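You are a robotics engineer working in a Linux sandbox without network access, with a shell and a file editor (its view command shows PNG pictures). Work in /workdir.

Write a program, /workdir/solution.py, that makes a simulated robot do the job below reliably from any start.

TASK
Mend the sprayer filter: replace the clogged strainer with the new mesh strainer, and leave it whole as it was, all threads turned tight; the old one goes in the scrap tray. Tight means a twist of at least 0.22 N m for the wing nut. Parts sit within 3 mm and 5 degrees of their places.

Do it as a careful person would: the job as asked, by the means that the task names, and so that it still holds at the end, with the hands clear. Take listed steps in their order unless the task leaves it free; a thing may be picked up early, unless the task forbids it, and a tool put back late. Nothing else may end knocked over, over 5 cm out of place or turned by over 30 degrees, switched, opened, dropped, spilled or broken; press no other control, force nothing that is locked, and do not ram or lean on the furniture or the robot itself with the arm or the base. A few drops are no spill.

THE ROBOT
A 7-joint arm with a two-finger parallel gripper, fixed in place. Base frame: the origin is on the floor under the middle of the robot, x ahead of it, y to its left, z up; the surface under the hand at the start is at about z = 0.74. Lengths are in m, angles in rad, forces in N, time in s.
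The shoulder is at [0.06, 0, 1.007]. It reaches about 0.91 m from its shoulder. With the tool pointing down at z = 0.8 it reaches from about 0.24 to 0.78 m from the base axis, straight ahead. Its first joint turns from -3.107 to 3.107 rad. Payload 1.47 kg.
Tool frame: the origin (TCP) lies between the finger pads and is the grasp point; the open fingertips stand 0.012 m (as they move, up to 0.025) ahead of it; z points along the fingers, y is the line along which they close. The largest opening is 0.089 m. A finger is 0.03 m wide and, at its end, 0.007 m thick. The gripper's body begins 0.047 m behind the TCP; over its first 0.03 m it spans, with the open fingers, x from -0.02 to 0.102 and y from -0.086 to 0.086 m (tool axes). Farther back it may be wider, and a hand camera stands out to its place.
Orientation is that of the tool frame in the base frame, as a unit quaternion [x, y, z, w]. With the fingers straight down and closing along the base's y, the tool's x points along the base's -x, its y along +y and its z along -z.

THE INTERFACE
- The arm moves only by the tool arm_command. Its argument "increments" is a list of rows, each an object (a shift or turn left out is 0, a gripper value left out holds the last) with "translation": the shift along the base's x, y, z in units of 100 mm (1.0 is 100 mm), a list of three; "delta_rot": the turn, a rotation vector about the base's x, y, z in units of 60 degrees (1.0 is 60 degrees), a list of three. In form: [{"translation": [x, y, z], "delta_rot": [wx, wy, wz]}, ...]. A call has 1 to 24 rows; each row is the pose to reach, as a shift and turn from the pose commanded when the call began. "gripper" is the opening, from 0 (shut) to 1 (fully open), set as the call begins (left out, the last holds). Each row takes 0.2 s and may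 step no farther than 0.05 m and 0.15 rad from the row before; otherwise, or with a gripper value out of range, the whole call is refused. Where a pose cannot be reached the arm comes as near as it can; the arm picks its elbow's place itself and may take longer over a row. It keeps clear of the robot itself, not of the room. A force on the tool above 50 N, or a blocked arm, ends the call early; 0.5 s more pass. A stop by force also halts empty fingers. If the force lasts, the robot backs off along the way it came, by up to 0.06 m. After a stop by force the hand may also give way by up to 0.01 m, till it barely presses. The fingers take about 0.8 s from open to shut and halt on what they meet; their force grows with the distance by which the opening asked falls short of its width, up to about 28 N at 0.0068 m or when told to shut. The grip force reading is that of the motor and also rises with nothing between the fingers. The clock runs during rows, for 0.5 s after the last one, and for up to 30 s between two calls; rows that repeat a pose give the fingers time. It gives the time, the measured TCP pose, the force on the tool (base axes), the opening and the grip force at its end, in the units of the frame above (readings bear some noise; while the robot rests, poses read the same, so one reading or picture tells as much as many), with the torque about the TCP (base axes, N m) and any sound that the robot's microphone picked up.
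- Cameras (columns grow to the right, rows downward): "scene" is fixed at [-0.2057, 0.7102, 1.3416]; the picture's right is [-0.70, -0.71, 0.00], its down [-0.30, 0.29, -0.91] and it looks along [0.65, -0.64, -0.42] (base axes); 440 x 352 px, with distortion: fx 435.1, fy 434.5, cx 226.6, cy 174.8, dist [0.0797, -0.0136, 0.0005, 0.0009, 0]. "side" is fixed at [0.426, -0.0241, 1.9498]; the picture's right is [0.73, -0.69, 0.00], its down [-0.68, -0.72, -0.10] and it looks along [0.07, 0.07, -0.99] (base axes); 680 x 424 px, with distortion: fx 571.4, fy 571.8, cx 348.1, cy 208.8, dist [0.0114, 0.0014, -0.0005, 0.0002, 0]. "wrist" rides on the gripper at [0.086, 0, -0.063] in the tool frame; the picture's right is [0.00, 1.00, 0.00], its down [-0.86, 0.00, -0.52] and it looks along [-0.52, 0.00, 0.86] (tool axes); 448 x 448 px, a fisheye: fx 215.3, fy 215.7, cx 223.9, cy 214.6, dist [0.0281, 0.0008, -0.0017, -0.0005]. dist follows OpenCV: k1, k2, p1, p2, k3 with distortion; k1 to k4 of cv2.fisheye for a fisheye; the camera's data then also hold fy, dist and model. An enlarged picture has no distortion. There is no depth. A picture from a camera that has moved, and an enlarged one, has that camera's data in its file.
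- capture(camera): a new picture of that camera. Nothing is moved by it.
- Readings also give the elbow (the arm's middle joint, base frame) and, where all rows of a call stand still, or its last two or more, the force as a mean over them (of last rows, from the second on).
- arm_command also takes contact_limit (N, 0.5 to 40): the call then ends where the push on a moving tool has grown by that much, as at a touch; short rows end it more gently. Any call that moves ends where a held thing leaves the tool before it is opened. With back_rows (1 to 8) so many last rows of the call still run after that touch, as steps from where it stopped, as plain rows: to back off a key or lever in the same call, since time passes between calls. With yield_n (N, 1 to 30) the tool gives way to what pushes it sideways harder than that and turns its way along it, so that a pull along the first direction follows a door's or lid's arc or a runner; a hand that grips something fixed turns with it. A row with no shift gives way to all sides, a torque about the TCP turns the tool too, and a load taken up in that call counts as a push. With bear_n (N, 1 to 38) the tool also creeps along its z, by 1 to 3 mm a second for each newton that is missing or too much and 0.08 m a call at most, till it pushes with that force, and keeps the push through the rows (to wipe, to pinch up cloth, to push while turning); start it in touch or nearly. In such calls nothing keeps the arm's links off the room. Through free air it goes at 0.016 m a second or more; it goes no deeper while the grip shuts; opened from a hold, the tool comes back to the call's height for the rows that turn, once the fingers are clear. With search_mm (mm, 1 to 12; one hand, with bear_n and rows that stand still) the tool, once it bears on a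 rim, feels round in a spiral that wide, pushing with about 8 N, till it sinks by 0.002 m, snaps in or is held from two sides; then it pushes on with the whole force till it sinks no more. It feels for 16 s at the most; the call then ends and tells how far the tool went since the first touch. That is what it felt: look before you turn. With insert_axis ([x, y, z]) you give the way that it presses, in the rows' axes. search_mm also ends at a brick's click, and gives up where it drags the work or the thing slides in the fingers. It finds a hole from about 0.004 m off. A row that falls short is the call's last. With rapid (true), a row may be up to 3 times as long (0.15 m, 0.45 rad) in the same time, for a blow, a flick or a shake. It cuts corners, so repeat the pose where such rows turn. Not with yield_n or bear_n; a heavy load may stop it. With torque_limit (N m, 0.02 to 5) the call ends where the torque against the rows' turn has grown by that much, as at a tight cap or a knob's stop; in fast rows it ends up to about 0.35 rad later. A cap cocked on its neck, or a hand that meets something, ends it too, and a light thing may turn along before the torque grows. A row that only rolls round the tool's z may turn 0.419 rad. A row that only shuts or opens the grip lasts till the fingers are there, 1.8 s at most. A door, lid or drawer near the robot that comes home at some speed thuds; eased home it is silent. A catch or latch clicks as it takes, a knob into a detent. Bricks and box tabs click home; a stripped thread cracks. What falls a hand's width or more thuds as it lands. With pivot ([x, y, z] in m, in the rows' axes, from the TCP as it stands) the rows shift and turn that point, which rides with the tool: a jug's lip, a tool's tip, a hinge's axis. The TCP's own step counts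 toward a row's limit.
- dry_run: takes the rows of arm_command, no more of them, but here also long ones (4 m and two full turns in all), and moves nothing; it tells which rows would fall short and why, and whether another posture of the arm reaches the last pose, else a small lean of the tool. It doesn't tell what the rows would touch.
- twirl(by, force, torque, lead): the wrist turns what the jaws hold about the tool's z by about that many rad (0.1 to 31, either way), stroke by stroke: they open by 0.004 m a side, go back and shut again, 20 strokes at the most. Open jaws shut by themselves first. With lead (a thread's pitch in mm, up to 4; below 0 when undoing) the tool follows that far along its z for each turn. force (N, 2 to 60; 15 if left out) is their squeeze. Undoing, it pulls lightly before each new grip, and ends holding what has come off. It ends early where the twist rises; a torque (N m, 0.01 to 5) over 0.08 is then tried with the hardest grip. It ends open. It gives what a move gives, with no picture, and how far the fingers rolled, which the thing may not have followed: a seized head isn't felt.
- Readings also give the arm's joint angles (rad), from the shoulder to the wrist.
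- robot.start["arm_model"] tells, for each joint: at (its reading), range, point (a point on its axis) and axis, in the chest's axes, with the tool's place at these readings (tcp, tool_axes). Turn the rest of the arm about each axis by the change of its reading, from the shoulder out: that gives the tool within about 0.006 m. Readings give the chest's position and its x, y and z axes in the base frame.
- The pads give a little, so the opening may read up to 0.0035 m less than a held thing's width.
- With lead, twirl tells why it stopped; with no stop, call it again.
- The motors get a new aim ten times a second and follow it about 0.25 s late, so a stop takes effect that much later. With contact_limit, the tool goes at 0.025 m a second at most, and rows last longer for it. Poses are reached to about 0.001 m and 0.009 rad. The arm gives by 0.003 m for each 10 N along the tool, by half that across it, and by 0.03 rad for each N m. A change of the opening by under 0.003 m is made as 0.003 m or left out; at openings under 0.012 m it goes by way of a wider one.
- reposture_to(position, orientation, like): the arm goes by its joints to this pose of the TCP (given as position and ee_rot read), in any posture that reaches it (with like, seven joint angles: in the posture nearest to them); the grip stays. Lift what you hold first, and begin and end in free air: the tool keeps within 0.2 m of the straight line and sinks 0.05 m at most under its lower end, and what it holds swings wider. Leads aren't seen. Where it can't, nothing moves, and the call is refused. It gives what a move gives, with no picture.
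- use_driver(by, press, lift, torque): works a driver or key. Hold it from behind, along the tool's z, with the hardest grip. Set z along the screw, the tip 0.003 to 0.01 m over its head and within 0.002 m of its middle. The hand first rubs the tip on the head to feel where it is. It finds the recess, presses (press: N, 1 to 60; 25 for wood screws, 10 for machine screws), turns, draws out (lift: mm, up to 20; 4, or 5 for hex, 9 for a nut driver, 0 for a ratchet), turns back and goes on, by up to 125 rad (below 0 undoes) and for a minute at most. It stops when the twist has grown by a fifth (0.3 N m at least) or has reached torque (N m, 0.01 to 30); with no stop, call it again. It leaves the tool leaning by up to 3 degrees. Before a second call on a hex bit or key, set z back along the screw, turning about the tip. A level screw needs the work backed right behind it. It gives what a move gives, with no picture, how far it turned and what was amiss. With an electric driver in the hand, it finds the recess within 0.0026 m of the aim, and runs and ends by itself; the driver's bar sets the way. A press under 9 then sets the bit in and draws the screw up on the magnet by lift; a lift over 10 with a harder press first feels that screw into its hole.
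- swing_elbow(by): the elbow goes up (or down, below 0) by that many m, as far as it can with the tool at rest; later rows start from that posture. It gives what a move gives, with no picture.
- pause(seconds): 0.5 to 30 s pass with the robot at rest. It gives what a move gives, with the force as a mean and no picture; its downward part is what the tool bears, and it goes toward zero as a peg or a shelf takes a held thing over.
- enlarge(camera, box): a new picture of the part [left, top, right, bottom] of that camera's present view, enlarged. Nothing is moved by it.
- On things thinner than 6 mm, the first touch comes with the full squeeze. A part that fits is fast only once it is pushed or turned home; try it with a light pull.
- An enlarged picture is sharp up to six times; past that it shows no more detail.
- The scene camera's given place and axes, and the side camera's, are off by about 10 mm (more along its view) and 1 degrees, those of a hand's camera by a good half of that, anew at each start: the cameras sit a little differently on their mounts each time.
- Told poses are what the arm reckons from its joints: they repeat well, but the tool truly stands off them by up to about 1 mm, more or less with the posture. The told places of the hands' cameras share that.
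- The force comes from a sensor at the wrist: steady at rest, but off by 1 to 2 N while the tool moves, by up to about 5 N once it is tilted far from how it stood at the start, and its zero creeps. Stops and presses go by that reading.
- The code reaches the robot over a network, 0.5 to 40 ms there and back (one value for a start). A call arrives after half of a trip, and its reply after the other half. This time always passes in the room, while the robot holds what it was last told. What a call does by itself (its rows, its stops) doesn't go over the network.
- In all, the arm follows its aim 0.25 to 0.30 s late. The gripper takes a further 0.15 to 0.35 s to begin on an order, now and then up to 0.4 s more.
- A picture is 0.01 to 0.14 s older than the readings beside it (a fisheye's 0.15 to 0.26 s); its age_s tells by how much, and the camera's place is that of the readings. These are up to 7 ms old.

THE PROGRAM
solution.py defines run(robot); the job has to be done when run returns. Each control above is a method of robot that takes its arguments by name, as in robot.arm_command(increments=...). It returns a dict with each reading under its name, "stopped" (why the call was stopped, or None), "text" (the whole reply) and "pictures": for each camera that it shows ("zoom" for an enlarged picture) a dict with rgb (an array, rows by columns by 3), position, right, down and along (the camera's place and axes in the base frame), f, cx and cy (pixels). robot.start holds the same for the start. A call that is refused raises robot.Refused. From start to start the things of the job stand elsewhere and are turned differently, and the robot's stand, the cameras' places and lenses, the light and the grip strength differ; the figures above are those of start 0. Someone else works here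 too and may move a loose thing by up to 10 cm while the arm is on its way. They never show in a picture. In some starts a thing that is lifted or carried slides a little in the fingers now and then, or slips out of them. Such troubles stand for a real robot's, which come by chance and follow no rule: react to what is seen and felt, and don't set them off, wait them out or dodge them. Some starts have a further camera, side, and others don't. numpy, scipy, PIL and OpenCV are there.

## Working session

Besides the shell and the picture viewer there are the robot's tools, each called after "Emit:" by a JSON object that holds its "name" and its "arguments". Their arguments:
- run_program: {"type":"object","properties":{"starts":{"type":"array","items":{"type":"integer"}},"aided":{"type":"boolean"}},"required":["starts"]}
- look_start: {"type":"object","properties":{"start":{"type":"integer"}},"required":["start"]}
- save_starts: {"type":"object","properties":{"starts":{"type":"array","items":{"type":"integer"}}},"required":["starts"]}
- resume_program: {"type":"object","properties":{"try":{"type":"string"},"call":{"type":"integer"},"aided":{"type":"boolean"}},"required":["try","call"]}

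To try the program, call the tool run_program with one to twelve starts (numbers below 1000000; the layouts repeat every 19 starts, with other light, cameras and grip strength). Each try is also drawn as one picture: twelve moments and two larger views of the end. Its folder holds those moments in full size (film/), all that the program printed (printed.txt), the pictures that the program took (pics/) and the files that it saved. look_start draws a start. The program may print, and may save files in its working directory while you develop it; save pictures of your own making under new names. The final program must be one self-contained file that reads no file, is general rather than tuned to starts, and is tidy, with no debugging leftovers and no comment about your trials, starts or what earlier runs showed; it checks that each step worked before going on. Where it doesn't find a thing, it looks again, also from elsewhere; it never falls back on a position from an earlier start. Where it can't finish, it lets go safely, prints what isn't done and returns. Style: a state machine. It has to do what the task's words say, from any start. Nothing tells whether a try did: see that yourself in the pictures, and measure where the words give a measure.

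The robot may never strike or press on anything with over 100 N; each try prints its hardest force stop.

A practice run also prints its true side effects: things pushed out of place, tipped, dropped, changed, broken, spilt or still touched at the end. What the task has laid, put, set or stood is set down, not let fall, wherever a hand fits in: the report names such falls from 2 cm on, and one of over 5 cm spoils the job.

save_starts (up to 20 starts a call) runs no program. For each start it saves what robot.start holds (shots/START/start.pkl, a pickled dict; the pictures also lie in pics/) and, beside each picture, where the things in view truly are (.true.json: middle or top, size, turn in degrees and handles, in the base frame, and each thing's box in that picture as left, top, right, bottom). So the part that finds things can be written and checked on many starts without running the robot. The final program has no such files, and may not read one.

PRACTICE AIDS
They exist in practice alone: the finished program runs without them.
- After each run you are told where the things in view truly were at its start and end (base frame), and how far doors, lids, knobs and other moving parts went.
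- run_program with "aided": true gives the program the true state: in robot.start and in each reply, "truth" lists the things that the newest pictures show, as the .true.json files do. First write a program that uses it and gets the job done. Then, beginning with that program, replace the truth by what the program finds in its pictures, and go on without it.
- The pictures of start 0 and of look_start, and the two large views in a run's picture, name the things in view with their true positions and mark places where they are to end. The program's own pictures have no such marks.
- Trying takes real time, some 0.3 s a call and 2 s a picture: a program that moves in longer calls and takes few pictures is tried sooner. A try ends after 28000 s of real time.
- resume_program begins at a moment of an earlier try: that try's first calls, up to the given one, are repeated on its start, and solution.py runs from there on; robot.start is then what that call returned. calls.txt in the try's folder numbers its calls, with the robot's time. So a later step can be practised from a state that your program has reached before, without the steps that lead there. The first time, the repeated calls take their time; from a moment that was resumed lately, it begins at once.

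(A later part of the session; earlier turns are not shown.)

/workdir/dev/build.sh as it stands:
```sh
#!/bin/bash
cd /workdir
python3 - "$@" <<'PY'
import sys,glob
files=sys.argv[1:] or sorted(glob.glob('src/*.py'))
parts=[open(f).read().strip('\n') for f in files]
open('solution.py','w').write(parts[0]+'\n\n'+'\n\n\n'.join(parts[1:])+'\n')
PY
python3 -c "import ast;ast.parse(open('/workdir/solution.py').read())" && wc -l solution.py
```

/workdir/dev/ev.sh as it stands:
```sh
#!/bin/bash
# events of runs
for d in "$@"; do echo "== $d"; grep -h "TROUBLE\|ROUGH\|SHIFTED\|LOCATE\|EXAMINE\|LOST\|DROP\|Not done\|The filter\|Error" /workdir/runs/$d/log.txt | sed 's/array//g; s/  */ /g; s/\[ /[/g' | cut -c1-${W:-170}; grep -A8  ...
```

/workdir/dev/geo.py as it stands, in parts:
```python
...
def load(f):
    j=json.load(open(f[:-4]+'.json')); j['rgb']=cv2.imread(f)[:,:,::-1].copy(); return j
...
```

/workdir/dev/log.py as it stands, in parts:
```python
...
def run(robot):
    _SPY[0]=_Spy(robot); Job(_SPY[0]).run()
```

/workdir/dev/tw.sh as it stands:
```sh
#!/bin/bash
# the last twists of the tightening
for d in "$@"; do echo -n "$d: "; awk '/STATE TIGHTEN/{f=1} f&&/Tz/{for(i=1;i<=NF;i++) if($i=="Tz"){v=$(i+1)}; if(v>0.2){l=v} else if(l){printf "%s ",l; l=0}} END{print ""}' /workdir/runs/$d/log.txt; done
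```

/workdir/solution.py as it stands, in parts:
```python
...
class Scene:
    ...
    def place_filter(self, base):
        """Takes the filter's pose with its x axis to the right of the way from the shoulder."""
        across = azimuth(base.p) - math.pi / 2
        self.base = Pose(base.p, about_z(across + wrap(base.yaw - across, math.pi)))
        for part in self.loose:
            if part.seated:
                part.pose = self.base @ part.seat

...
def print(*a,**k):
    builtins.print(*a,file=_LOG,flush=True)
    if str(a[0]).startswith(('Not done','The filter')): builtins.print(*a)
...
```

```bash
cd /workdir && cat src/50_bench.py src/55_scene.py
```

```text
# ---------------------------------------------------------------- room on the bench

HEADROOM, CARRYING_HEIGHT = 0.125, 0.04


def hand_points(opening, leaning=False):
    """Points on the edges and the front of the hand in the tool frame; a leaning hand brings the wrist low too."""
    hand = [finger_shape(round(opening, 3)), HAND_BODY]
    edges = [points for shape in hand + [WRIST_JOINTS] * leaning for points in (shape.corners, shape.points[::2])]
    return np.vstack([*edges, *(shape.front for shape in hand)])


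def lifted(tool, height):
    """The tool pose at another height, or as high toward it as the arm reaches."""
    pose = Pose([*tool.p[:2], height], tool.R)
    while pose.p[2] > tool.p[2] and not in_reach(pose, spare=0.004):
        pose = pose.shifted(-0.004 * UP)
    return pose


def disc(radius):
    return cv2.getStructuringElement(cv2.MORPH_ELLIPSE, (2 * radius + 1, 2 * radius + 1))


class Bench:
    """A map of the table: where it is bare, and how high whatever else stands on it may reach."""

    CELL, COUNT = 6 * MM, 220
    MARGINS = (0, 1, 2, 3, 4, 6, 8)
    OVERHANG = 0.07

    def __init__(self, centre):
        self.level = centre[2]
        self.origin = centre[:2] - self.CELL * self.COUNT / 2
        steps = np.arange(self.COUNT) * self.CELL
        self.spots = self.origin + np.stack(np.meshgrid(steps, steps, indexing="ij"), axis=-1)
        self.heights = self.level + np.arange(0, 0.29, 0.012)
        self.filled = np.ones((len(self.heights), self.COUNT, self.COUNT), bool)
        self.sightings = np.zeros((self.COUNT, self.COUNT), int)
        self.bare = self.top = self.inland = self.fixed = None

    def carve(self, views, known=()):
        """Carves away the space through which the table shows; the known (shape, pose) are left out."""
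        table = np.dstack([self.spots, np.full(self.sightings.shape, self.level)])
        for view in views:
            free = self.free_depth(view, known)
            self.sightings += self.seen_through(view, free, table)
            layers, rows, columns = np.nonzero(self.filled)
            points = np.column_stack([self.spots[rows, columns], self.heights[layers]])
            self.filled[layers, rows, columns] = ~self.seen_through(view, free, points)
        labels, _ = ndimage.label(ndimage.binary_opening(self.sightings >= 2, iterations=2))
        self.bare = labels == np.bincount(labels[labels > 0]).argmax()
        self.top = cv2.fillConvexPoly(np.zeros(self.bare.shape, np.uint8),
                                      cv2.convexHull(cv2.findNonZero(self.bare.astype(np.uint8))), 1) > 0
        self.inland = ndimage.distance_transform_edt(self.top) * self.CELL
        feet = np.zeros_like(self.filled)
        feet[0] = ndimage.binary_opening(self.filled[0] & (self.inland > 0.03))
        beside = ndimage.distance_transform_edt(~feet[0]) * self.CELL < self.OVERHANG
        standing = ndimage.binary_propagation(feet, np.ones((3, 3, 3)), self.filled & beside)
        tops = (standing * self.heights[:, None, None]).max(axis=0) + 0.012
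        flat = np.where(self.bare, 0, self.level + 0.01)
        self.fixed = np.where(ndimage.binary_opening(standing.any(axis=0)), tops, flat).astype(np.float32)

    @staticmethod
    def free_depth(view, known):
        depth = np.where(ndimage.binary_opening(view.colours["wood"], np.ones((3, 3))), np.inf, 0)
        for shape, pose in known:
            far = np.linalg.norm(pose(shape.corners) - view.camera.p, axis=1).max() + 0.015
            patch = view.silhouette(shape, pose, 4) & view.unobstructed
            depth[patch] = np.maximum(depth[patch], far)
        return depth

    @staticmethod
    def seen_through(view, free, points):
        pixels = view.project(points)
        return view.inside(pixels) & (np.linalg.norm(points - view.camera.p, axis=-1) < free[view.cells(pixels)])

    def cells(self, points):
        whole = np.clip(np.rint((np.asarray(points)[..., :2] - self.origin) / self.CELL), 0, self.COUNT - 1).astype(int)
        return whole[..., 0], whole[..., 1]

    def relief(self, things):
        """The heights of everything with the given (shape, pose) added, spread by each of the margins."""
        heights = self.fixed.copy()
        for shape, pose in things:
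            for solid in shape.solids:
                corners = pose(solid.corners)
                outline = cv2.convexHull(np.column_stack(self.cells(corners)[::-1]).astype(np.int32))
                heights = np.maximum(heights, cv2.fillConvexPoly(np.zeros_like(heights), outline, corners[:, 2].max()))
        return np.array([cv2.dilate(heights, disc(margin)) for margin in self.MARGINS])

    def clearance(self, relief, points):
        """How far the nearest of each set of points keeps from the relief; below zero if it dips in."""
        rows, columns = self.cells(points)
        gaps = points[..., 2] - relief[:, rows, columns]
        margins = np.reshape(self.MARGINS, (-1, *[1] * rows.ndim)) * self.CELL
        return np.minimum(gaps, margins).max(axis=0).min(axis=-1)

    def route(self, relief, start, goal, points, low):
        """Tool poses from start to goal that lift the given points (tool frame) over everything between.

        A low route climbs as late and comes down as early as it can; any other keeps to one height.
        """
        way = [start, *arc(start, goal)]
        floor = np.maximum(relief[4], self.level) + 0.018
        needs = np.array([tool.p[2] + (floor[self.cells(tool(points))] - tool(points)[:, 2]).max() for tool in way])
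        needs[[0, -1]] = np.maximum(needs[[0, -1]], [start.p[2], goal.p[2]])
        if np.linalg.norm((goal.p - start.p)[:2]) > 0.03:
            headroom = CARRYING_HEIGHT if low else HEADROOM
            needs = np.maximum(needs, self.level + headroom - (points @ goal.R[2]).min())
        poses = [start]
        for number, leg in enumerate(zip(way, way[1:])):
            height = min(needs[:number + 2].max(), needs[number:].max()) if low else needs.max()
            first, last = (lifted(tool, height) for tool in leg)
            if abs(first.p[2] - poses[-1].p[2]) > 0.012:
                poses += [poses[-1], *line(poses[-1], first), first]
            poses += line(poses[-1], last, 0.045)
        return poses[1:] + [poses[-1], *line(poses[-1], goal)]
# ---------------------------------------------------------------- what is where

TABLE = 0.74
CLEAR_OF_STUDS = STUD_TOP + 0.02
SLANT = 0.87
HEADINGS = np.arange(12) * math.pi / 6

Hand = collections.namedtuple("Hand", "pose hold width")


class Surprise(Exception):
    """Something is not where it was thought to be."""


class Stuck(Exception):
    """A step cannot be done."""


class Thing:
    """Something loose. pose is its last known place, None while it is carried; home is its middle at the start."""

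    def __init__(self, kind):
        self.kind, self.pose, self.home = kind, None, None
        self.seated = self.lost = self.examined = False

    @property
    def middle(self):
        return self.pose(self.kind.middle)

    @property
    def corners(self):
        return self.pose(self.kind.shape.corners)

    @property
    def top(self):
        return self.corners[:, 2].max()


class Part(Thing):
    """A part of the filter: seat is its place in the filter's frame, mouth the height where it begins to go on."""

    def __init__(self, kind, seat, mouth, x=0, seated=True):
        super().__init__(kind)
        self.seat, self.mouth, self.seated = Pose([x * MM, 0, seat * MM]), mouth * MM, seated
        self.storey = self.seat.p[2] + kind.height

    @property
    def upright(self):
        return self.pose.tilt < 0.6

    def hover(self, tool):
        """The pose behind a tool pose at which the fingertips just clear the part."""
        return tool @ Pose(UP * (tool.inverse()(self.corners)[:, 2].min() - 0.045))

    def astride(self, point, depth, heading, pitch):
        """The tool pose with the pads on both sides of a point, reaching so deep under it if they can."""
        tip, heights = fingertip(self.kind.side.width), self.corners[:, 2]
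        tool = tool_pose(point, heading, pitch) @ Pose([0.007 * pitch, 0, 0.009 - tip])
        lowest = max(point[2] - depth, heights.max() - 0.043, heights.min() + 2 * MM)
        return tool.shifted(UP * (lowest - tool([[-0.015, 0, tip], [0.015, 0, tip]])[:, 2].min()))

    def top_grasps(self):
        period = math.pi if self.seated else self.kind.period or math.pi / 8
        return [Grasp(self, self.pose @ Pose(UP * self.kind.top.along, about_z(angle) @ FINGERS_DOWN), self.kind.top)
                for angle in np.arange(0, 2 * math.pi - 1e-6, period)]

    def side_grasps(self, pitch):
        """Grasps across a part that lies or is on its head. A pitched tool points toward its foot."""
        kind, grip = self.kind, self.kind.side
        stations = np.linspace(0.2, 0.8, 5) * kind.height if kind.height > 0.05 and not pitch else [grip.along]
        grasps = []
        for pose in [self.pose, *[self.pose @ kind.reversal] * kind.reversible]:
            heading = pose.yaw if kind is CLAMP_BAR else math.atan2(-pose.R[1, 2], -pose.R[0, 2])
            headings = HEADINGS if pose.tilt > 2.8 else [heading] if pitch else [heading, heading + math.pi]
            grasps += [Grasp(self, self.astride(point, grip.depth, heading, pitch), grip)
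                       for point in pose(np.outer(stations, UP)) for heading in headings]
        return grasps

    def slanted_grasps(self):
        """The grasps from which a lying part can be turned toward upright."""
        return [] if self.kind is CLAMP_BAR else self.side_grasps(SLANT)

    def rough_grasps(self):
        """Grasps from all sides, also leaning and off the part's middle."""
        grasps = []
        for heading in self.side_grasps(0)[0].tool.yaw + np.arange(24) * math.pi / 12:
            ahead = about_z(heading)[:, 0]
            points = self.middle + np.outer([0, -0.25, 0.25], ahead * np.ptp(self.corners @ ahead))
            grasps += [Grasp(self, self.astride(point, 0.013, heading, pitch))
                       for point in points for pitch in (0, -0.45, 0.45, SLANT)]
        return [grasp for grasp in grasps if grasp.span < FULL_OPENING - 8 * MM]


class Grasp:
    """A way to take a part. One without a grip is rough: it only serves to get it out of a tight or far place."""

    def __init__(self, part, tool, grip=None):
        self.part, self.tool, self.grip = part, tool, grip
        self.hover = part.hover(tool)
        self.span = 2 * np.abs(tool.inverse()(part.corners)[:, 1]).max()
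        self.opening = min(self.span + 0.014, FULL_OPENING)
        self.off_middle = np.linalg.norm((tool(PADS) - part.middle)[:2])
        self.square = grip is part.kind.top and part.pose.tilt < 0.001

    @property
    def in_reach(self):
        return in_reach(self.tool) and in_reach(self.hover.shifted(0.06 * UP * (lean_of(self.tool) > 0.3)), 0)

    def took(self, width):
        """Whether fingers that shut to this width have the part between them."""
        if self.grip is None:
            return 0.3 * self.span < width < self.span + 4 * MM
        return abs(width - self.grip.width) < (2.5 if self.square else 4) * MM

    def hold(self):
        """The part's pose in the tool frame once the fingers have shut on it."""
        kind, hold = self.part.kind, self.tool.inverse() @ self.part.pose
        if kind.reversible and hold.R[2, 2] > 0:
            hold = hold @ kind.reversal
        return hold.shifted(hold(kind.middle) * [0, -1, 0])


def stance_for(kind, hold, width):
    """The tool's rotation that brings a held part as near to upright as the table lets the hand."""
    hand = np.vstack([hand_points(width, True), hand_points(width + 0.014)])
    corners = hold(kind.shape.corners)
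    tilts = [*np.linspace(0, kind.steady, 4), *np.add.outer(kind.tilts[1:], [0, 0.15, 0.3]).flat]
    stances = [righting(FINGERS_DOWN @ hold.R[:, 2], tilt) @ FINGERS_DOWN for tilt in tilts]
    stances = [stance for stance in stances if lean_of(Pose(R=stance)) < 1.06]
    return max(stances, key=lambda stance: min((hand @ stance[2]).min() - (corners @ stance[2]).min(), 1.2 * MM))


class Scene:
    """The places of the filter, the tray and the parts, and the choice of grips and spots among them.

    survey holds pictures of the table as it was at the start, and balked the tool poses at or from which
    the hand met something unforeseen.
    """

    def __init__(self):
        self.base = self.bench = None
        self.tray = Thing(SCRAP_TRAY)
        self.nuts = [Part(WING_NUT, 166, 182.5, x) for x in (-STUD, STUD)]
        self.stack = [*self.nuts, Part(CLAMP_BAR, 154, 182.5), Part(FILTER_HOUSING, 46, 54),
                      Part(STRAINER_STOPPER, 122, 130)]
        self.old, self.new = Part(CLOGGED_STRAINER, 54, 101), Part(MESH_STRAINER, 54, 101, seated=False)
        self.assembly = [self.new, *self.stack[::-1]]
        self.loose = [*self.stack, self.old, self.new, self.tray]
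        self.survey, self.balked = [], []

    @property
    def level(self):
        return self.base.p[2]

    def place_filter(self, base):
        """Takes the filter's pose with its x axis to the right of the way from the shoulder."""
        across = azimuth(base.p) - math.pi / 2
        self.base = Pose(base.p, about_z(across + wrap(base.yaw - across, math.pi)))
        for part in self.loose:
            if part.seated:
                part.pose = self.base @ part.seat

    def shapes(self, without=None, tray=TRAY_WALLS):
        """The (shape, pose) of all that has a known place."""
        known = [thing for thing in self.loose if thing.pose and not thing.lost and thing is not without]
        return [(BARE_FILTER, self.base), *((tray if thing is self.tray else thing.kind.shape, thing.pose)
                                            for thing in known)]

    def on_filter(self, part):
        return bool((np.abs(self.base.inverse()(part.middle)[:2]) < [0.07, 0.04]).all())

    def cramped(self, part):
        """Whether a part that is off its seat has come to rest on the filter or close by it."""
        return not part.seated and bool((np.abs(self.base.inverse()(part.middle)[:2]) < [0.1, 0.075]).all())

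    def stud_near(self, point):
        return self.base([math.copysign(STUD * MM, self.base.inverse()(point)[0]), 0, 0])

    def on_stud(self, part):
        offset = part.pose.p - self.stud_near(part.pose.p)
        return part in self.nuts and np.linalg.norm(offset[:2]) < 5 * MM and 0.1 < offset[2] < STUD_TOP - 2 * MM

    @property
    def scrapped(self):
        if not self.old.pose or self.old.lost:
            return False
        inside = self.tray.pose.inverse()(self.old.middle)
        return bool((np.abs(inside) < [0.075, 0.055, 0.05]).all())

    # ---- finding things again

    def shows(self, thing, views):
        """Whether the pictures bear out a thing's place, or at least cannot tell against it."""
        covers = self.shapes(without=thing)
        hidden = share_in_sight(thing.kind.shape, thing.pose, views, covers) < 0.5
        return hidden or refine(thing.kind, thing.pose, views, covers=covers).quality > FAINT

    def free_seats(self, thing):
        """The seats for a thing's kind on which no other is known to be."""
        parts = [part for part in (*self.stack, self.old, self.new) if part.kind is thing.kind]
        twins = [part.pose.p for part in parts if part is not thing and part.pose and not part.lost]
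        return [seat for seat in (self.base @ part.seat for part in parts) if far_from(seat.p, twins, 0.02)]

    def vacant(self, thing, point):
        """Whether a point is over the part of the table that the hand gets to, and neither in nor at anything else."""
        others = [] if thing is self.tray else self.shapes(without=thing)
        twins = [pose(thing.kind.middle) for shape, pose in others if shape is thing.kind.shape]
        outside = all(shape.distance(pose.inverse()([point]))[0] > 0 for shape, pose in others)
        return outside and far_from(point, twins) and self.bench.top[self.bench.cells(point)] and radius_of(point) < 0.8

    def possible(self, thing, pose):
        """Whether a thing can be at a pose: on its way onto a seat, or else clear of all the others."""
        offsets = [pose.p - seat.p for seat in self.free_seats(thing) if pose.tilt < 0.3]
        if thing is self.tray or any(np.linalg.norm(off[:2]) < 8 * MM and off[2] > -5 * MM for off in offsets):
            return True
        own = thing.kind.shape, pose
        depths = [max(Shape.sinks_into(*own, *other), Shape.sinks_into(*other, *own)) for other in self.shapes(thing)]
        return self.vacant(thing, pose(thing.kind.middle)) and max(depths) < 7 * MM

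    def mirage(self, thing, fit):
        """Whether a fit shows nearly as well in the survey's pictures, though the thing was elsewhere then."""
        homes = [other.home for other in self.loose if other.kind is thing.kind]
        strayed = far_from(fit.pose(thing.kind.middle), homes, 0.03)
        return strayed and refine(thing.kind, fit.pose, self.survey).quality > 0.7 * fit.quality

    def locate(self, thing, views, within, refuted=()):
        """The best fit of a thing near its last place: on the table, on something, or on its way onto its seat."""
        kind, covers = thing.kind, self.shapes(without=thing)
        tops = self.bench.relief(covers)[3]

        def credible(fit):
            return (fit.quality > FAINT and far_from(fit.pose(kind.middle), refuted)
                    and self.possible(thing, fit.pose) and not self.mirage(thing, fit))

        def remoteness(level, point):
            cell, share = self.bench.cells(point), around(thing.middle, within)(point)
            borne = max(tops[cell], self.level) > level - 0.025
            usable = borne and far_from(point, refuted) and self.vacant(thing, point)
            return share - self.bench.bare[cell] * (share < 1) if usable else 1

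        fits = []
        for seat in self.free_seats(thing):
            steps = np.array([-3, 0, 3]) * MM
            shifts = grid(steps, steps, np.arange(0, thing.mouth - thing.seat.p[2] + 0.012, 3 * MM))
            poses = likeliest(kind.shape, spins(kind, seat, 1.6), views, shifts, 2)
            fits += filter(credible, (refine(kind, pose, views, loose=True, covers=covers) for pose in poses))
        for level in self.level + np.array([0, 0.042, 0.16]):
            fits.append(search(kind, views, level, functools.partial(remoteness, level), credible, covers))
            if any(fit and fit.quality > SURE for fit in fits):
                break
        return best_of(fits)

    def place(self, thing, pose):
        """Takes a fitted pose, the same way round as before, made exact if the thing is seated or on the table."""
        spin = (thing.pose.inverse() @ pose).yaw
        pose = pose @ Pose(R=about_z((wrap(spin, thing.kind.period) if thing.kind.period else 0) - spin))
        tilt = thing.kind.nearest_tilt(pose)
        resting = thing.kind.settled(pose, tilt, self.level)
        if thing.seated:
            shift = (self.base @ thing.seat).p - pose.p
            slack = 0.012 if thing in self.nuts else 3 * MM
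            thing.seated = np.linalg.norm(shift[:2]) < 4 * MM and abs(shift[2]) < slack
        if thing.seated and thing not in self.nuts:
            thing.pose = self.base @ thing.seat
        else:
            thing.pose = resting if thing is self.tray or not apart(pose, resting, 3 * MM, 0.07) else pose
        thing.lost = False

    # ---- choosing grips and spots

    def route(self, start, goal, points, low):
        return self.bench.route(self.bench.relief(self.shapes()), start, goal, points, low)

    def room(self, relief, grasp):
        """How much room the open hand has at a grasp and behind it; less where it has met something before."""
        points = hand_points(grasp.opening, lean_of(grasp.tool) > 0.3)
        room = self.bench.clearance(relief, np.vstack([grasp.tool(points), grasp.hover(points)]))
        return min(room, 0.024) - 0.02 * sum(not apart(grasp.hover, other, 5 * MM, 0.2) for other in self.balked)

    def roomy(self, relief, grasps, room):
        """The grasps that are in reach and have at least so much room."""
        return [grasp for grasp in grasps if grasp.in_reach and self.room(relief, grasp) >= room]

    def grasp(self, part, to_stand, least_room=-0.03):
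        """The best grasp of a part, if there is one; a lying part is taken aslant if it is to stand and can be."""
        relief = self.bench.relief([] if part.seated else self.shapes(without=part))

        def merit(grasp):
            askew = part.upright and abs(wrap(grasp.tool.yaw - part.pose.yaw, math.pi)) > 0.1
            room = self.room(relief, grasp)
            if grasp.grip is None:
                return min(room, 0.008) - 0.3 * grasp.off_middle - 0.004 * lean_of(grasp.tool) - 0.1 * grasp.span
            return room - 0.002 * abs(swing_of(grasp.tool)) - 0.008 * askew - 0.15 * grasp.off_middle

        if part.upright:
            grasps = self.roomy(relief, part.top_grasps(), -1 if part.seated else 0)
        else:
            grasps = self.roomy(relief, part.slanted_grasps() if to_stand else [], 0.005)
            grasps = grasps or self.roomy(relief, part.side_grasps(0), 0)
        return max(grasps or self.roomy(relief, part.rough_grasps(), least_room), key=merit, default=None)

    def in_the_way(self, wanted):
        """The topmost part that has to come off the filter before the wanted one can be taken or put on."""
        parts = [part for part in (*self.stack, self.new) if part is not wanted and self.on_filter(part)]
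        if not self.cramped(wanted) or self.on_stud(wanted) or self.grasp(wanted, True, least_room=-3 * MM):
            buried = wanted is not self.old or self.on_filter(wanted)
            parts = [part for part in parts if buried and min(part.storey, part.top - self.level) > wanted.storey]
        return max(parts, key=lambda part: part.top, default=None)

    def landings(self, relief, kind, hand, stances, spots, costs):
        """Tool poses in reach that put a held part on one of the spots, the best first."""
        start, hold, width = hand
        for other in self.balked:
            costs = costs + 0.5 * np.maximum(0.06 - np.linalg.norm((spots - other.p)[:, :2], axis=1), 0)
        options = []
        for stance in stances:
            lean = lean_of(Pose(R=stance))
            points = np.vstack([hand_points(width + 0.022, lean > 0.3), hold(kind.shape.points[::6])])
            for heading in HEADINGS:
                tool = kind.resting(about_z(heading) @ stance @ hold.R, 0) @ hold.inverse()
                room = self.bench.clearance(relief, spots[:, None] + tool(points))
                swings = wrap(tool.yaw - np.arctan2(*(spots - SHOULDER).T[1::-1]))
                turning = np.abs(swings) + np.abs(swings - swing_of(start))
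                merits = np.minimum(room, 0.036) - costs - 0.002 * turning - 0.2 * lean
                options += [(merit, tool, spot) for merit, spot in zip(merits, spots)]
        options.sort(key=lambda option: -option[0])
        tools = (tool.shifted(spot) for _, tool, spot in options)
        return (tool for tool in tools if in_reach(tool) and in_reach(tool.shifted(0.06 * UP), 0))

    def parking(self, part, hand):
        """Where to put a part on the bare table: near the hand, off the edges and away from the other parts.

        One that cannot be stood up from this hold is laid where the hand can come at it aslant.
        """
        bench, kind = self.bench, part.kind
        spots = np.dstack([bench.spots, np.full(bench.bare.shape, self.level)])[::3, ::3]
        inland, near = bench.inland[::3, ::3], np.linalg.norm(spots - self.base.p, axis=2) < 0.42
        chosen = bench.bare[::3, ::3] & (inland > 0.05) & (np.abs(radius_of(spots) - 0.47) < 0.17) & near
        spots, inland = spots[chosen], inland[chosen]
        costs = 0.08 * np.linalg.norm((spots - hand.pose.p)[:, :2], axis=1) + 0.1 * np.maximum(0.15 - inland, 0)
        for other in [*self.stack, self.new]:
            if other.pose and not other.seated:
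                gaps = np.linalg.norm((spots - other.middle)[:, :2], axis=1) - kind.size / 2
                costs += 0.4 * np.maximum((0.075 if other is self.new else 0.05) - gaps, 0)
        relief = bench.relief(self.shapes(tray=TRAY))
        laid = copy.copy(part)
        for tool in self.landings(relief, kind, hand, [stance_for(kind, hand.hold, hand.width)], spots, costs):
            laid.pose = tool @ hand.hold
            stands = laid.pose.tilt < kind.steady + 0.1 or kind is CLAMP_BAR
            handy = stands or self.roomy(relief, laid.slanted_grasps(), 0.016)
            if handy and not self.cramped(laid) and in_reach(tool.shifted(HEADROOM * UP), 0):
                return tool
        return None

    def scrapping(self, hand):
        """Where to put the old strainer in the tray: in its middle, or as near to that as the arm reaches."""
        inner = grid(range(-54, 55, 9), range(-32, 33, 8), [4]) * MM
        costs = 0.2 * np.linalg.norm(inner[:, :2], axis=1)
        kind = self.old.kind
        held = Pose(R=FINGERS_DOWN @ hand.hold.R)
        level = righting(held.R[:, 2], kind.nearest_tilt(held)) @ FINGERS_DOWN
        stances = [about_y(-lean) @ level for lean in (0, 0.06, 0.12, 0.18)]
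        relief = self.bench.relief(self.shapes())
        return next(self.landings(relief, kind, hand, stances, self.tray.pose(inner), costs), None)
```

```bash
cd /workdir && dev/build.sh && awk 'length>120' solution.py; python3 -m pyflakes solution.py 2>&1 | head; python3 - <<'E'
import ast,re,collections
s=open('solution.py').read()
t=ast.parse(s)
defs=[]
for n in ast.walk(t):
    if isinstance(n,(ast.FunctionDef,ast.ClassDef)): defs.append(n.name)
    if isinstance(n,ast.Name) and isinstance(n.ctx,ast.Store): defs.append(n.id)
    if isinstance(n,ast.Attribute) and isinstance(n.ctx,ast.Store): defs.append(n.attr)
    if isinstance(n,ast.arg): defs.append(n.arg)
loads=collections.Counter()
for n in ast.walk(t):
    if isinstance(n,ast.Name) and isinstance(n.ctx,ast.Load): loads[n.id]+=1
    if isinstance(n,ast.Attribute) and isinstance(n.ctx,ast.Load): loads[n.attr]+=1
print('never loaded:',sorted({d for d in defs if not loads[d]}))
# unused locals/args per function
for f in ast.walk(t):
    if isinstance(f,ast.FunctionDef):
        st={n.id for n in ast.walk(f) if isinstance(n,ast.Name) and isinstance(n.ctx,ast.Store)}|{a.arg for a in f.args.args}
        ld={n.id for n in ast.walk(f) if isinstance(n,ast.Name) and isinstance(n.ctx,ast.Load)}
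        u=st-ld-{'_','self'}
        if u: print(f.name,u)
for n in t.body:
    if isinstance(n,(ast.Import,ast.ImportFrom)):
        for a in n.names:
            nm=(a.asname or a.name)
            if not loads[nm]: print('unused import',nm)
E
grep -n "print(\|open(\|truth\|import " solution.py; grep -n "#" solution.py
```

```text
2037 solution.py
python3.13: No module named pyflakes
never loaded: ['_', '__call__', '__matmul__', 'calibrate', 'choose', 'give_up', 'inspect', 'map', 'park', 'pick', 'recover', 'run_down', 'scrap', 'seek', 'tighten', 'unscrew']
7:import collections
8:import contextlib
9:import copy
10:import enum
11:import functools
12:import math
14:import cv2
15:import numpy as np
16:from scipy import ndimage
17:from scipy.spatial import ConvexHull
18:from scipy.spatial.transform import Rotation
2009:        print("The filter is mended.")
2018:        print(f"Not done, because {self.reason}: {'; '.join(undone) or 'the last look is missing'}.")
20:# ---------------------------------------------------------------- geometry
233:# ---------------------------------------------------------------- shapes (mm, origin at the foot)
302:# ---------------------------------------------------------------- pictures and edge fitting
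528:# ---------------------------------------------------------------- searching for things
762:# ---------------------------------------------------------------- the arm
956:# ---------------------------------------------------------------- room on the bench
1076:# ---------------------------------------------------------------- what is where
1265:    # ---- finding things again
1344:    # ---- choosing grips and spots
1442:# ---------------------------------------------------------------- the job
1501:    # ---- getting to know the bench
1575:    # ---- choosing the next errand
1594:    # ---- moves and looks that several states share
1715:    # ---- carrying parts
1832:    # ---- the wing nuts
1943:    # ---- troubles
1999:    # ---- the ends
```

```bash
cd /workdir && python3 - <<'E'
import re
p='src/55_scene.py'; s=open(p).read()
a="        if not self.old.pose or self.old.lost:\n            return False\n"
b="        if self.old.lost or not (self.old.pose and self.tray.pose):\n            return False\n"
assert s.count(a)==1; open(p,'w').write(s.replace(a,b))
p='src/37_kinds.py'; s=open(p).read()
open(p,'w').write("# ---------------------------------------------------------------- the kinds of things\n\n\n"+s)
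E
dev/build.sh; cat dev/smoke.py; head -12 runs/038_start147/calls.txt | cut -c1-200; grep -n -i "left\|thud\|crack" runs/038_start147/calls.txt | cut -c1-220 | head; ls runs/038_start147
```

```text
2040 solution.py
import pickle,glob,runpy,os,tempfile
s=pickle.load(open(sorted(glob.glob('/workdir/shots/*/start.pkl'))[0],'rb'))
class End(Exception): pass
class R:
    start=s
    class Refused(Exception): pass
    def __getattr__(self,n):
        def f(**k): raise End(n)
        return f
os.chdir(tempfile.mkdtemp())
try: runpy.run_path('/workdir/solution.py')['run'](R())
except End as e: print('smoke ok, first call',e)
1 3.8 s reposture_to
2 7.3 s arm_command
3 8.4 s pause
4 8.4 s capture
5 10.7 s arm_command
6 11.7 s pause
7 11.7 s capture
8 14.6 s arm_command
9 15.6 s pause
10 15.6 s capture
11 18.2 s arm_command
12 19.2 s pause
calls.txt
film
film.png
log.txt
map.png
pics
printed.txt
solution.py
```

```bash
cd /workdir && cat > dev/t19.py <<'E'
import pickle,glob,runpy,os,tempfile,numpy as np
s=pickle.load(open(sorted(glob.glob('/workdir/shots/*/start.pkl'))[0],'rb'))
class R:
    start=s
    class Refused(Exception): pass
    def __getattr__(self,n):
        def f(**k):
            print('  call',n,list(k)); return s
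        return f
g=runpy.run_path('/workdir/solution.py')
for placed in (False,True):
    job=g['Job'](R())
    def survey():
        if placed: job.scene.place_filter(g['Pose']([0.5,0.1,0.74]))
        raise g['Stuck']('test')
    job.survey=survey
    job.run()
E
python3 dev/t19.py; dev/build.sh src/*.py dev/log.py && python3 dev/smoke.py
```

```text
Not done, because test: the clogged strainer is not in the tray; the mesh strainer is not in its place; the wing nuts are not tightened.
  call arm_command ['increments', 'gripper']
  call arm_command ['increments']
Not done, because test: the clogged strainer is not in the tray; the mesh strainer is not in its place; the wing nuts are not tightened.
  call arm_command ['increments', 'gripper']
  call arm_command ['increments']
2138 solution.py
smoke ok, first call reposture_to
```

Emit:
{"name": "run_program", "arguments": {"starts": [149,150,151,152,153,154,155,156,157,158,159,160]}}

```text
start 149: the program ran to its end; ended at 1043 s after 646 calls; force stops 0; side effects: none; picture: runs/039_start149/film.png
truly, at the start (base frame, m): mesh strainer middle [0.573, 0.311, 0.778], turned 68.0 degrees; filter housing middle [0.318, 0.559, 0.84], turned -45.0 degrees; clamp bar middle [0.318, 0.559, 0.9], turned -45.0 degrees; wing nut middle [0.284, 0.593, 0.919], turned -45.0 degrees; wing nut middle [0.352, 0.525, 0.919], turned -45.0 degrees; scrap tray top [0.092, 0.766, 0.744], turned -56.0 degrees
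truly, at the end (base frame, m): mesh strainer middle [0.318, 0.558, 0.832], turned 29.0 degrees; filter housing middle [0.318, 0.558, 0.84], turned -45.0 degrees; clamp bar middle [0.319, 0.559, 0.9], turned -45.0 degrees; wing nut middle [0.284, 0.593, 0.919], turned -3.0 degrees; wing nut middle [0.352, 0.525, 0.918], turned -174.0 degrees; clogged strainer middle [0.103, 0.708, 0.782], turned -90.0 degrees; scrap tray top [0.092, 0.766, 0.744], turned -56.0 degrees; scrap tray middle [0.092, 0.766, 0.76], turned -56.0 degrees
The filter is mended.

start 150: the program ran to its end; ended at 1145 s after 657 calls; force stops 0; side effects: none; picture: runs/039_start150/film.png
truly, at the start (base frame, m): mesh strainer middle [0.55, -0.117, 0.778], turned -140.0 degrees; filter housing middle [0.47, 0.02, 0.84], turned -90.0 degrees; clamp bar middle [0.47, 0.02, 0.9], turned -90.0 degrees; wing nut middle [0.47, 0.068, 0.919], turned -90.0 degrees; wing nut middle [0.47, -0.028, 0.919], turned -90.0 degrees; scrap tray top [0.565, 0.264, 0.744], turned -74.0 degrees
truly, at the end (base frame, m): mesh strainer middle [0.47, 0.019, 0.832], turned -163.0 degrees; filter housing middle [0.47, 0.021, 0.84], turned -90.0 degrees; clamp bar middle [0.47, 0.02, 0.9], turned -90.0 degrees; wing nut middle [0.47, 0.068, 0.919], turned -93.0 degrees; wing nut middle [0.47, -0.028, 0.919], turned -91.0 degrees; clogged strainer middle [0.565, 0.264, 0.782], turned -152.0 degrees; scrap tray top [0.565, 0.264, 0.744], turned -74.0 degrees; scrap tray middle [0.565, 0.264, 0.76], turned -74.0 degrees
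The filter is mended.

start 151: the program ran to its end; ended at 986 s after 574 calls; force stops 0; side effects: none; picture: runs/039_start151/film.png
truly, at the start (base frame, m): mesh strainer middle [0.562, -0.143, 0.778], turned 7.0 degrees; filter housing middle [0.52, 0.02, 0.84], turned -90.0 degrees; clamp bar middle [0.52, 0.02, 0.9], turned -90.0 degrees; wing nut middle [0.52, 0.068, 0.919], turned -90.0 degrees; wing nut middle [0.52, -0.028, 0.919], turned -90.0 degrees; scrap tray top [0.507, 0.348, 0.744], turned -105.0 degrees
truly, at the end (base frame, m): mesh strainer middle [0.52, 0.019, 0.832], turned -172.0 degrees; filter housing middle [0.52, 0.021, 0.84], turned -90.0 degrees; clamp bar middle [0.521, 0.019, 0.9], turned -90.0 degrees; wing nut middle [0.52, 0.068, 0.919], turned -42.0 degrees; wing nut middle [0.52, -0.028, 0.919], turned 144.0 degrees; clogged strainer middle [0.506, 0.348, 0.782], turned -150.0 degrees; scrap tray top [0.507, 0.348, 0.744], turned -105.0 degrees; scrap tray middle [0.507, 0.348, 0.76], turned -105.0 degrees
The filter is mended.

start 152: the program ran to its end; ended at 1029 s after 618 calls; force stops 0; side effects: none; picture: runs/039_start152/film.png
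truly, at the start (base frame, m): mesh strainer middle [0.397, -0.067, 0.778], turned -146.0 degrees; filter housing middle [0.52, 0.07, 0.84], turned -90.0 degrees; clamp bar middle [0.52, 0.07, 0.9], turned -90.0 degrees; wing nut middle [0.52, 0.118, 0.919], turned -90.0 degrees; wing nut middle [0.52, 0.022, 0.919], turned -90.0 degrees; scrap tray top [0.455, 0.378, 0.744], turned -85.0 degrees
truly, at the end (base frame, m): mesh strainer middle [0.52, 0.07, 0.832], turned 124.0 degrees; filter housing middle [0.52, 0.07, 0.84], turned -90.0 degrees; clamp bar middle [0.52, 0.069, 0.9], turned -90.0 degrees; wing nut middle [0.52, 0.118, 0.919], turned -120.0 degrees; wing nut middle [0.52, 0.022, 0.919], turned -103.0 degrees; clogged strainer middle [0.454, 0.378, 0.782], turned -150.0 degrees; scrap tray top [0.455, 0.378, 0.744], turned -85.0 degrees; scrap tray middle [0.455, 0.378, 0.76], turned -85.0 degrees
The filter is mended.

start 153: the program ran to its end; ended at 1040 s after 621 calls; force stops 0; side effects: none; picture: runs/039_start153/film.png
truly, at the start (base frame, m): mesh strainer middle [0.547, 0.327, 0.778], turned 123.0 degrees; filter housing middle [0.46, 0.488, 0.84], turned -45.0 degrees; clamp bar middle [0.46, 0.488, 0.9], turned -45.0 degrees; wing nut middle [0.426, 0.522, 0.919], turned -45.0 degrees; wing nut middle [0.494, 0.454, 0.919], turned -45.0 degrees; scrap tray top [0.208, 0.623, 0.744], turned -80.0 degrees
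truly, at the end (base frame, m): mesh strainer middle [0.46, 0.489, 0.832], turned 78.0 degrees; filter housing middle [0.46, 0.489, 0.84], turned -42.0 degrees; clamp bar middle [0.46, 0.488, 0.9], turned -45.0 degrees; wing nut middle [0.426, 0.522, 0.919], turned -42.0 degrees; wing nut middle [0.494, 0.454, 0.919], turned 132.0 degrees; clogged strainer middle [0.208, 0.622, 0.782], turned -90.0 degrees; scrap tray top [0.208, 0.623, 0.744], turned -80.0 degrees; scrap tray middle [0.208, 0.623, 0.76], turned -80.0 degrees
The filter is mended.

start 154: the program ran to its end; ended at 984 s after 592 calls; force stops 0; side effects: none; picture: runs/039_start154/film.png
truly, at the start (base frame, m): mesh strainer middle [0.458, -0.134, 0.778], turned 65.0 degrees; filter housing middle [0.52, 0.02, 0.84], turned -90.0 degrees; clamp bar middle [0.52, 0.02, 0.9], turned -90.0 degrees; wing nut middle [0.52, 0.068, 0.919], turned -90.0 degrees; wing nut middle [0.52, -0.028, 0.919], turned -90.0 degrees; scrap tray top [0.465, 0.253, 0.744], turned -56.0 degrees; scrap tray middle [0.465, 0.253, 0.76], turned -56.0 degrees
truly, at the end (base frame, m): mesh strainer middle [0.52, 0.019, 0.832], turned -25.0 degrees; filter housing middle [0.521, 0.019, 0.84], turned -90.0 degrees; clamp bar middle [0.521, 0.019, 0.9], turned -90.0 degrees; wing nut middle [0.52, 0.068, 0.919], turned -44.0 degrees; wing nut middle [0.52, -0.028, 0.919], turned 74.0 degrees; clogged strainer middle [0.466, 0.252, 0.782], turned -149.0 degrees; scrap tray top [0.465, 0.253, 0.744], turned -56.0 degrees; scrap tray middle [0.465, 0.253, 0.76], turned -56.0 degrees
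The filter is mended.

start 155: the program ran to its end; ended at 1100 s after 688 calls; force stops 0; side effects: none; picture: runs/039_start155/film.png
truly, at the start (base frame, m): mesh strainer middle [0.531, -0.033, 0.778], turned 118.0 degrees; filter housing middle [0.52, 0.12, 0.84], turned -90.0 degrees; clamp bar middle [0.52, 0.12, 0.9], turned -90.0 degrees; wing nut middle [0.52, 0.168, 0.919], turned -90.0 degrees; wing nut middle [0.52, 0.072, 0.919], turned -90.0 degrees; scrap tray top [0.554, 0.404, 0.744], turned -50.0 degrees; peg block middle [0.51, -0.15, 0.758], turned -82.0 degrees
truly, at the end (base frame, m): mesh strainer middle [0.521, 0.12, 0.832], turned 75.0 degrees; filter housing middle [0.519, 0.12, 0.84], turned -90.0 degrees; clamp bar middle [0.52, 0.12, 0.9], turned -90.0 degrees; wing nut middle [0.52, 0.168, 0.919], turned -92.0 degrees; wing nut middle [0.52, 0.072, 0.919], turned 83.0 degrees; clogged strainer middle [0.554, 0.404, 0.782], turned -156.0 degrees; scrap tray top [0.554, 0.404, 0.744], turned -50.0 degrees; scrap tray middle [0.554, 0.404, 0.76], turned -50.0 degrees
The filter is mended.

start 156: the program ran to its end; ended at 1064 s after 632 calls; force stops 0; side effects: none; picture: runs/039_start156/film.png
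truly, at the start (base frame, m): mesh strainer middle [0.443, -0.03, 0.754], turned 2.0 degrees; filter housing middle [0.47, 0.12, 0.84], turned -90.0 degrees; clamp bar middle [0.47, 0.12, 0.9], turned -90.0 degrees; wing nut middle [0.47, 0.168, 0.919], turned -90.0 degrees; wing nut middle [0.47, 0.072, 0.919], turned -90.0 degrees; scrap tray top [0.508, 0.409, 0.744], turned -73.0 degrees
truly, at the end (base frame, m): mesh strainer middle [0.47, 0.119, 0.832], turned -165.0 degrees; filter housing middle [0.47, 0.12, 0.84], turned -90.0 degrees; clamp bar middle [0.471, 0.12, 0.9], turned -90.0 degrees; wing nut middle [0.47, 0.168, 0.919], turned -94.0 degrees; wing nut middle [0.47, 0.072, 0.919], turned -94.0 degrees; clogged strainer middle [0.506, 0.407, 0.782], turned -152.0 degrees; scrap tray top [0.508, 0.409, 0.744], turned -73.0 degrees; scrap tray middle [0.508, 0.409, 0.76], turned -73.0 degrees
The filter is mended.

start 157: the program ran to its end; ended at 982 s after 599 calls; force stops 0; side effects: none; picture: runs/039_start157/film.png
truly, at the start (base frame, m): mesh strainer middle [0.432, -0.174, 0.778], turned 53.0 degrees; filter housing middle [0.52, 0.02, 0.84], turned -90.0 degrees; clamp bar middle [0.52, 0.02, 0.9], turned -90.0 degrees; wing nut middle [0.52, 0.068, 0.919], turned -90.0 degrees; wing nut middle [0.52, -0.028, 0.919], turned -90.0 degrees; scrap tray top [0.407, 0.269, 0.744], turned -117.0 degrees; peg block middle [0.51, -0.25, 0.758], turned -82.0 degrees
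truly, at the end (base frame, m): mesh strainer middle [0.519, 0.019, 0.832], turned -37.0 degrees; filter housing middle [0.52, 0.02, 0.84], turned -90.0 degrees; clamp bar middle [0.52, 0.02, 0.9], turned -90.0 degrees; wing nut middle [0.52, 0.068, 0.919], turned 85.0 degrees; wing nut middle [0.52, -0.028, 0.919], turned 58.0 degrees; clogged strainer middle [0.408, 0.269, 0.782], turned -150.0 degrees; scrap tray top [0.407, 0.269, 0.744], turned -117.0 degrees; scrap tray middle [0.407, 0.269, 0.76], turned -117.0 degrees
The filter is mended.

start 158: the program ran to its end; ended at 1037 s after 609 calls; force stops 0; side effects: none; picture: runs/039_start158/film.png
truly, at the start (base frame, m): mesh strainer middle [0.285, 0.45, 0.778], turned 75.0 degrees; filter housing middle [0.389, 0.488, 0.84], turned -45.0 degrees; clamp bar middle [0.389, 0.488, 0.9], turned -45.0 degrees; wing nut middle [0.355, 0.522, 0.919], turned -45.0 degrees; wing nut middle [0.423, 0.454, 0.919], turned -45.0 degrees; scrap tray top [0.152, 0.698, 0.744], turned -65.0 degrees
truly, at the end (base frame, m): mesh strainer middle [0.39, 0.488, 0.832], turned 30.0 degrees; filter housing middle [0.389, 0.489, 0.84], turned -45.0 degrees; clamp bar middle [0.389, 0.488, 0.9], turned -45.0 degrees; wing nut middle [0.355, 0.522, 0.919], turned -44.0 degrees; wing nut middle [0.423, 0.454, 0.919], turned -48.0 degrees; clogged strainer middle [0.152, 0.697, 0.782], turned -93.0 degrees; scrap tray top [0.152, 0.698, 0.744], turned -65.0 degrees; scrap tray middle [0.152, 0.698, 0.76], turned -65.0 degrees
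The filter is mended.

start 159: the program ran to its end; ended at 1123 s after 670 calls; force stops 0; side effects: none; picture: runs/039_start159/film.png
truly, at the start (base frame, m): mesh strainer middle [0.587, -0.263, 0.778], turned 5.0 degrees; filter housing middle [0.52, 0.07, 0.84], turned -90.0 degrees; clamp bar middle [0.52, 0.07, 0.9], turned -90.0 degrees; wing nut middle [0.52, 0.118, 0.919], turned -90.0 degrees; wing nut middle [0.52, 0.022, 0.919], turned -90.0 degrees; scrap tray top [0.589, 0.343, 0.744], turned -85.0 degrees; peg block middle [0.51, -0.2, 0.758], turned -82.0 degrees
truly, at the end (base frame, m): mesh strainer middle [0.52, 0.07, 0.832], turned -85.0 degrees; filter housing middle [0.52, 0.07, 0.84], turned -90.0 degrees; clamp bar middle [0.521, 0.07, 0.9], turned -90.0 degrees; wing nut middle [0.52, 0.118, 0.919], turned 99.0 degrees; wing nut middle [0.52, 0.022, 0.919], turned -101.0 degrees; clogged strainer middle [0.588, 0.342, 0.782], turned -150.0 degrees; scrap tray top [0.589, 0.343, 0.744], turned -85.0 degrees; scrap tray middle [0.589, 0.343, 0.76], turned -85.0 degrees
The filter is mended.

start 160: the program ran to its end; ended at 975 s after 587 calls; force stops 0; side effects: none; picture: runs/039_start160/film.png
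truly, at the start (base frame, m): mesh strainer middle [0.459, -0.068, 0.778], turned 145.0 degrees; filter housing middle [0.52, 0.07, 0.84], turned -90.0 degrees; clamp bar middle [0.52, 0.07, 0.9], turned -90.0 degrees; wing nut middle [0.52, 0.118, 0.919], turned -90.0 degrees; wing nut middle [0.52, 0.022, 0.919], turned -90.0 degrees; scrap tray top [0.628, 0.371, 0.744], turned -107.0 degrees; peg block middle [0.51, -0.2, 0.758], turned -82.0 degrees
truly, at the end (base frame, m): mesh strainer middle [0.52, 0.069, 0.832], turned 55.0 degrees; filter housing middle [0.52, 0.07, 0.84], turned -90.0 degrees; clamp bar middle [0.521, 0.069, 0.9], turned -89.0 degrees; wing nut middle [0.52, 0.118, 0.919], turned -114.0 degrees; wing nut middle [0.52, 0.022, 0.919], turned -40.0 degrees; clogged strainer middle [0.627, 0.371, 0.782], turned -148.0 degrees; scrap tray top [0.628, 0.371, 0.744], turned -107.0 degrees; scrap tray middle [0.628, 0.371, 0.76], turned -107.0 degrees
The filter is mended.
```

```bash
cd /workdir && R=$(cd runs; ls -d 039_*); W=130 dev/ev.sh $R | grep -v "LOCATE\|EXAMINE\|mended"; dev/tw.sh $R; grep -n "STATE" runs/039_start149/log.txt | tail -8
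```

```text
== 039_start149
 TROUBLE UNSCREW Slipped wing nut #104
== 039_start150
 GRASP wing nut ROUGH (682.5 -16.8 770.2 y100.6 t25.8) span 41 off 1 room 6
 GRASP wing nut ROUGH (683.2 -17.6 770.2 y98.6 t25.8) span 41 off 1 room 6
 GRASP wing nut ROUGH (672.4 18.0 770.2 y99.8 t25.8) span 39 off 1 room 24
== 039_start151
 SHIFTED clogged strainer #264
== 039_start152
 SIGHT wing nut loose (651.9 147.4 739.5 y30.9 t0.0) d(tool) [0.4 -0.5 -0. ] q 0.00 0.00 LOST
 TROUBLE PICK Surprise wing nut #380
== 039_start153
 SHIFTED clamp bar #220
 SHIFTED housing #240
 TROUBLE PICK Slipped wing nut #402
 SHIFTED wing nut #409
== 039_start154
== 039_start155
== 039_start156
== 039_start157
== 039_start158
 SIGHT wing nut loose (232.8 566.1 740.2 y119.0 t0.0) d(tool) [-0.2 0.1 0. ] q 0.00 0.00 LOST
 TROUBLE PICK Surprise wing nut #448
== 039_start159
 TROUBLE PARK Slipped wing nut #116
 TROUBLE FIT Slipped wing nut #469
== 039_start160
039_start149: 0.21 0.41 0.44 0.21 0.38 0.58 
039_start150: 0.39 0.37 0.44 
039_start151: 0.43 0.42 0.46 
039_start152: 0.54 0.42 0.65 
039_start153: 0.22 0.41 0.43 0.42 
039_start154: 0.45 0.33 0.45 0.43 
039_start155: 0.4 0.33 0.43 0.47 
039_start156: 0.41 0.45 0.46 
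039_start157: 0.46 0.21 0.38 0.52 
039_start158: 0.44 0.38 0.46 
039_start159: 0.4 0.36 0.41 
039_start160: 0.4 0.4 0.39 
477:STATE RUN_DOWN wing nut #399
524:STATE PICK wing nut #445
539:STATE PARK wing nut #455
548:STATE PICK wing nut #462
562:STATE FIT wing nut #473
572:STATE RUN_DOWN wing nut #481
619:STATE TIGHTEN wing nut #527
740:STATE INSPECT wing nut #642
```

```bash
cd /workdir && grep -n "STATE\|SIGHT\|GRASP\|HOLD" runs/039_start150/log.txt | sed 's/  */ /g' | cut -c1-150 | sed -n 8,200p | grep -v "seated" | tail -45; echo; grep "STATE" runs/039_start155/log.txt | tr '\n' ';' | sed 's/STATE //g'
```

```text
360: HOLD stopper d [ 0.5 -0.1 -0.4] rot [-0. 0.2 -0. ] q 0.65
361:STATE FIT stopper #311
366: HOLD stopper d [ 0.6 -0.1 -0.5] rot [-0. 0.2 -0. ] q 0.62
393:STATE PICK housing #338
397: SIGHT housing loose (656.1 115.9 739.9 y-149.9 t0.0) d(tool) [-0.3 -0.4 0.5] q 0.56 0.54 
404: HOLD housing d [-2.1 -0.2 1.2] rot [-0.1 2.7 -0. ] q 0.60
405:STATE FIT housing #347
410: HOLD housing d [-2.2 -0.2 1.1] rot [-0.1 2.8 -0. ] q 0.72
423:STATE PICK clamp bar #362
428: SIGHT clamp bar loose (368.2 -155.0 739.9 y-180.0 t0.0) d(tool) [ 0. -0.3 -0.1] q 0.83 0.85 
435: HOLD clamp bar d [ 0. -0.2 0.4] rot [-0. -0.6 -0. ] q 0.84
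436:STATE FIT clamp bar #372
441: HOLD clamp bar d [ 0.1 -0.2 0.2] rot [-0. -0.5 -0. ] q 0.90
453:STATE PICK wing nut #386
458: SIGHT wing nut loose (602.0 26.1 739.9 y3.2 t0.0) d(tool) [-0.3 -0. -0.3] q 0.72 0.75 
464:STATE SEEK wing nut #395
491:STATE PICK wing nut #414
492: GRASP wing nut ROUGH (682.5 -16.8 770.2 y100.6 t25.8) span 41 off 1 room 6
497: SIGHT wing nut loose (684.4 -25.8 739.9 y-3.5 t0.0) d(tool) [-0.8 0.3 0.4] q 0.64 0.65 
498: GRASP wing nut ROUGH (683.2 -17.6 770.2 y98.6 t25.8) span 41 off 1 room 6
505: HOLD wing nut d [ 0.3 -0.3 -0.2] rot [-0. -0.2 -1. ] q 0.70
506:STATE PARK wing nut #424
511: HOLD wing nut d [-0.2 -0.4 0.3] rot [-2.8 -0.4 -3.7] q 0.67
516:STATE PICK wing nut #432
522: SIGHT wing nut loose (673.8 9.6 739.9 y-12.1 t0.0) d(tool) [-0.5 -2. -0. ] q 0.75 0.77 
523: GRASP wing nut ROUGH (672.4 18.0 770.2 y99.8 t25.8) span 39 off 1 room 24
532: HOLD wing nut d [ 1.5 -0.3 -1.7] rot [12.6 0.6 24.9] q 0.51
533:STATE PARK wing nut #445
539: HOLD wing nut d [ 1. -0.2 -1.1] rot [ 9.4 0.7 17.6] q 0.60
544:STATE PICK wing nut #454
549: SIGHT wing nut loose (675.1 27.3 739.9 y-100.6 t0.0) d(tool) [ 0.3 -0.2 -0.2] q 0.71 0.71 
556: HOLD wing nut d [ 0.6 -0.2 -0.9] rot [-0.2 1.5 0.2] q 0.80
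557:STATE FIT wing nut #464
561: HOLD wing nut d [ 0.5 -0.2 -1. ] rot [-0.3 0.9 -4.6] q 0.81
566:STATE RUN_DOWN wing nut #471
613:STATE PICK wing nut #517
619: SIGHT wing nut loose (403.9 187.6 739.9 y90.7 t0.0) d(tool) [ 0.2 -0.2 -0.2] q 0.72 0.75 
626: HOLD wing nut d [ 1. -0.1 -1.5] rot [0.2 1.7 0.2] q 0.78
627:STATE FIT wing nut #528
632: HOLD wing nut d [ 0.9 -0.2 -1.4] rot [ 0.1 1.4 -0.3] q 0.83
637:STATE RUN_DOWN wing nut #536
684:STATE TIGHTEN wing nut #582
760:STATE INSPECT wing nut #653
764: SIGHT scrap tray loose (564.6 263.2 739.9 y106.4 t0.0) d(tool) [-0.4 0.2 0.5] q 0.91 0.94 
766: SIGHT clogged strainer loose (565.5 263.8 743.7 y-150.5 t0.0) d(tool) [0.4 0.6 0.2] q 0.80 0.82 

SURVEY  #0;CALIBRATE  #20;MAP  #40;UNSCREW wing nut #40;PARK wing nut #112;UNSCREW wing nut #120;PARK wing nut #193;PICK clamp bar #201;PARK clamp bar #209;PICK housing #217;PARK housing #225;PICK stopper #233;PARK stopper #241;PICK clogged strainer #249;SCRAP clogged strainer #257;PICK mesh strainer #268;FIT mesh strainer #279;PICK stopper #294;FIT stopper #305;PARK stopper #391;PICK stopper #399;FIT stopper #407;PICK housing #436;FIT housing #445;PICK clamp bar #460;FIT clamp bar #470;PICK wing nut #484;FIT wing nut #495;RUN_DOWN wing nut #503;PICK wing nut #550;FIT wing nut #560;RUN_DOWN wing nut #568;TIGHTEN wing nut #614;INSPECT wing nut #684;
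```

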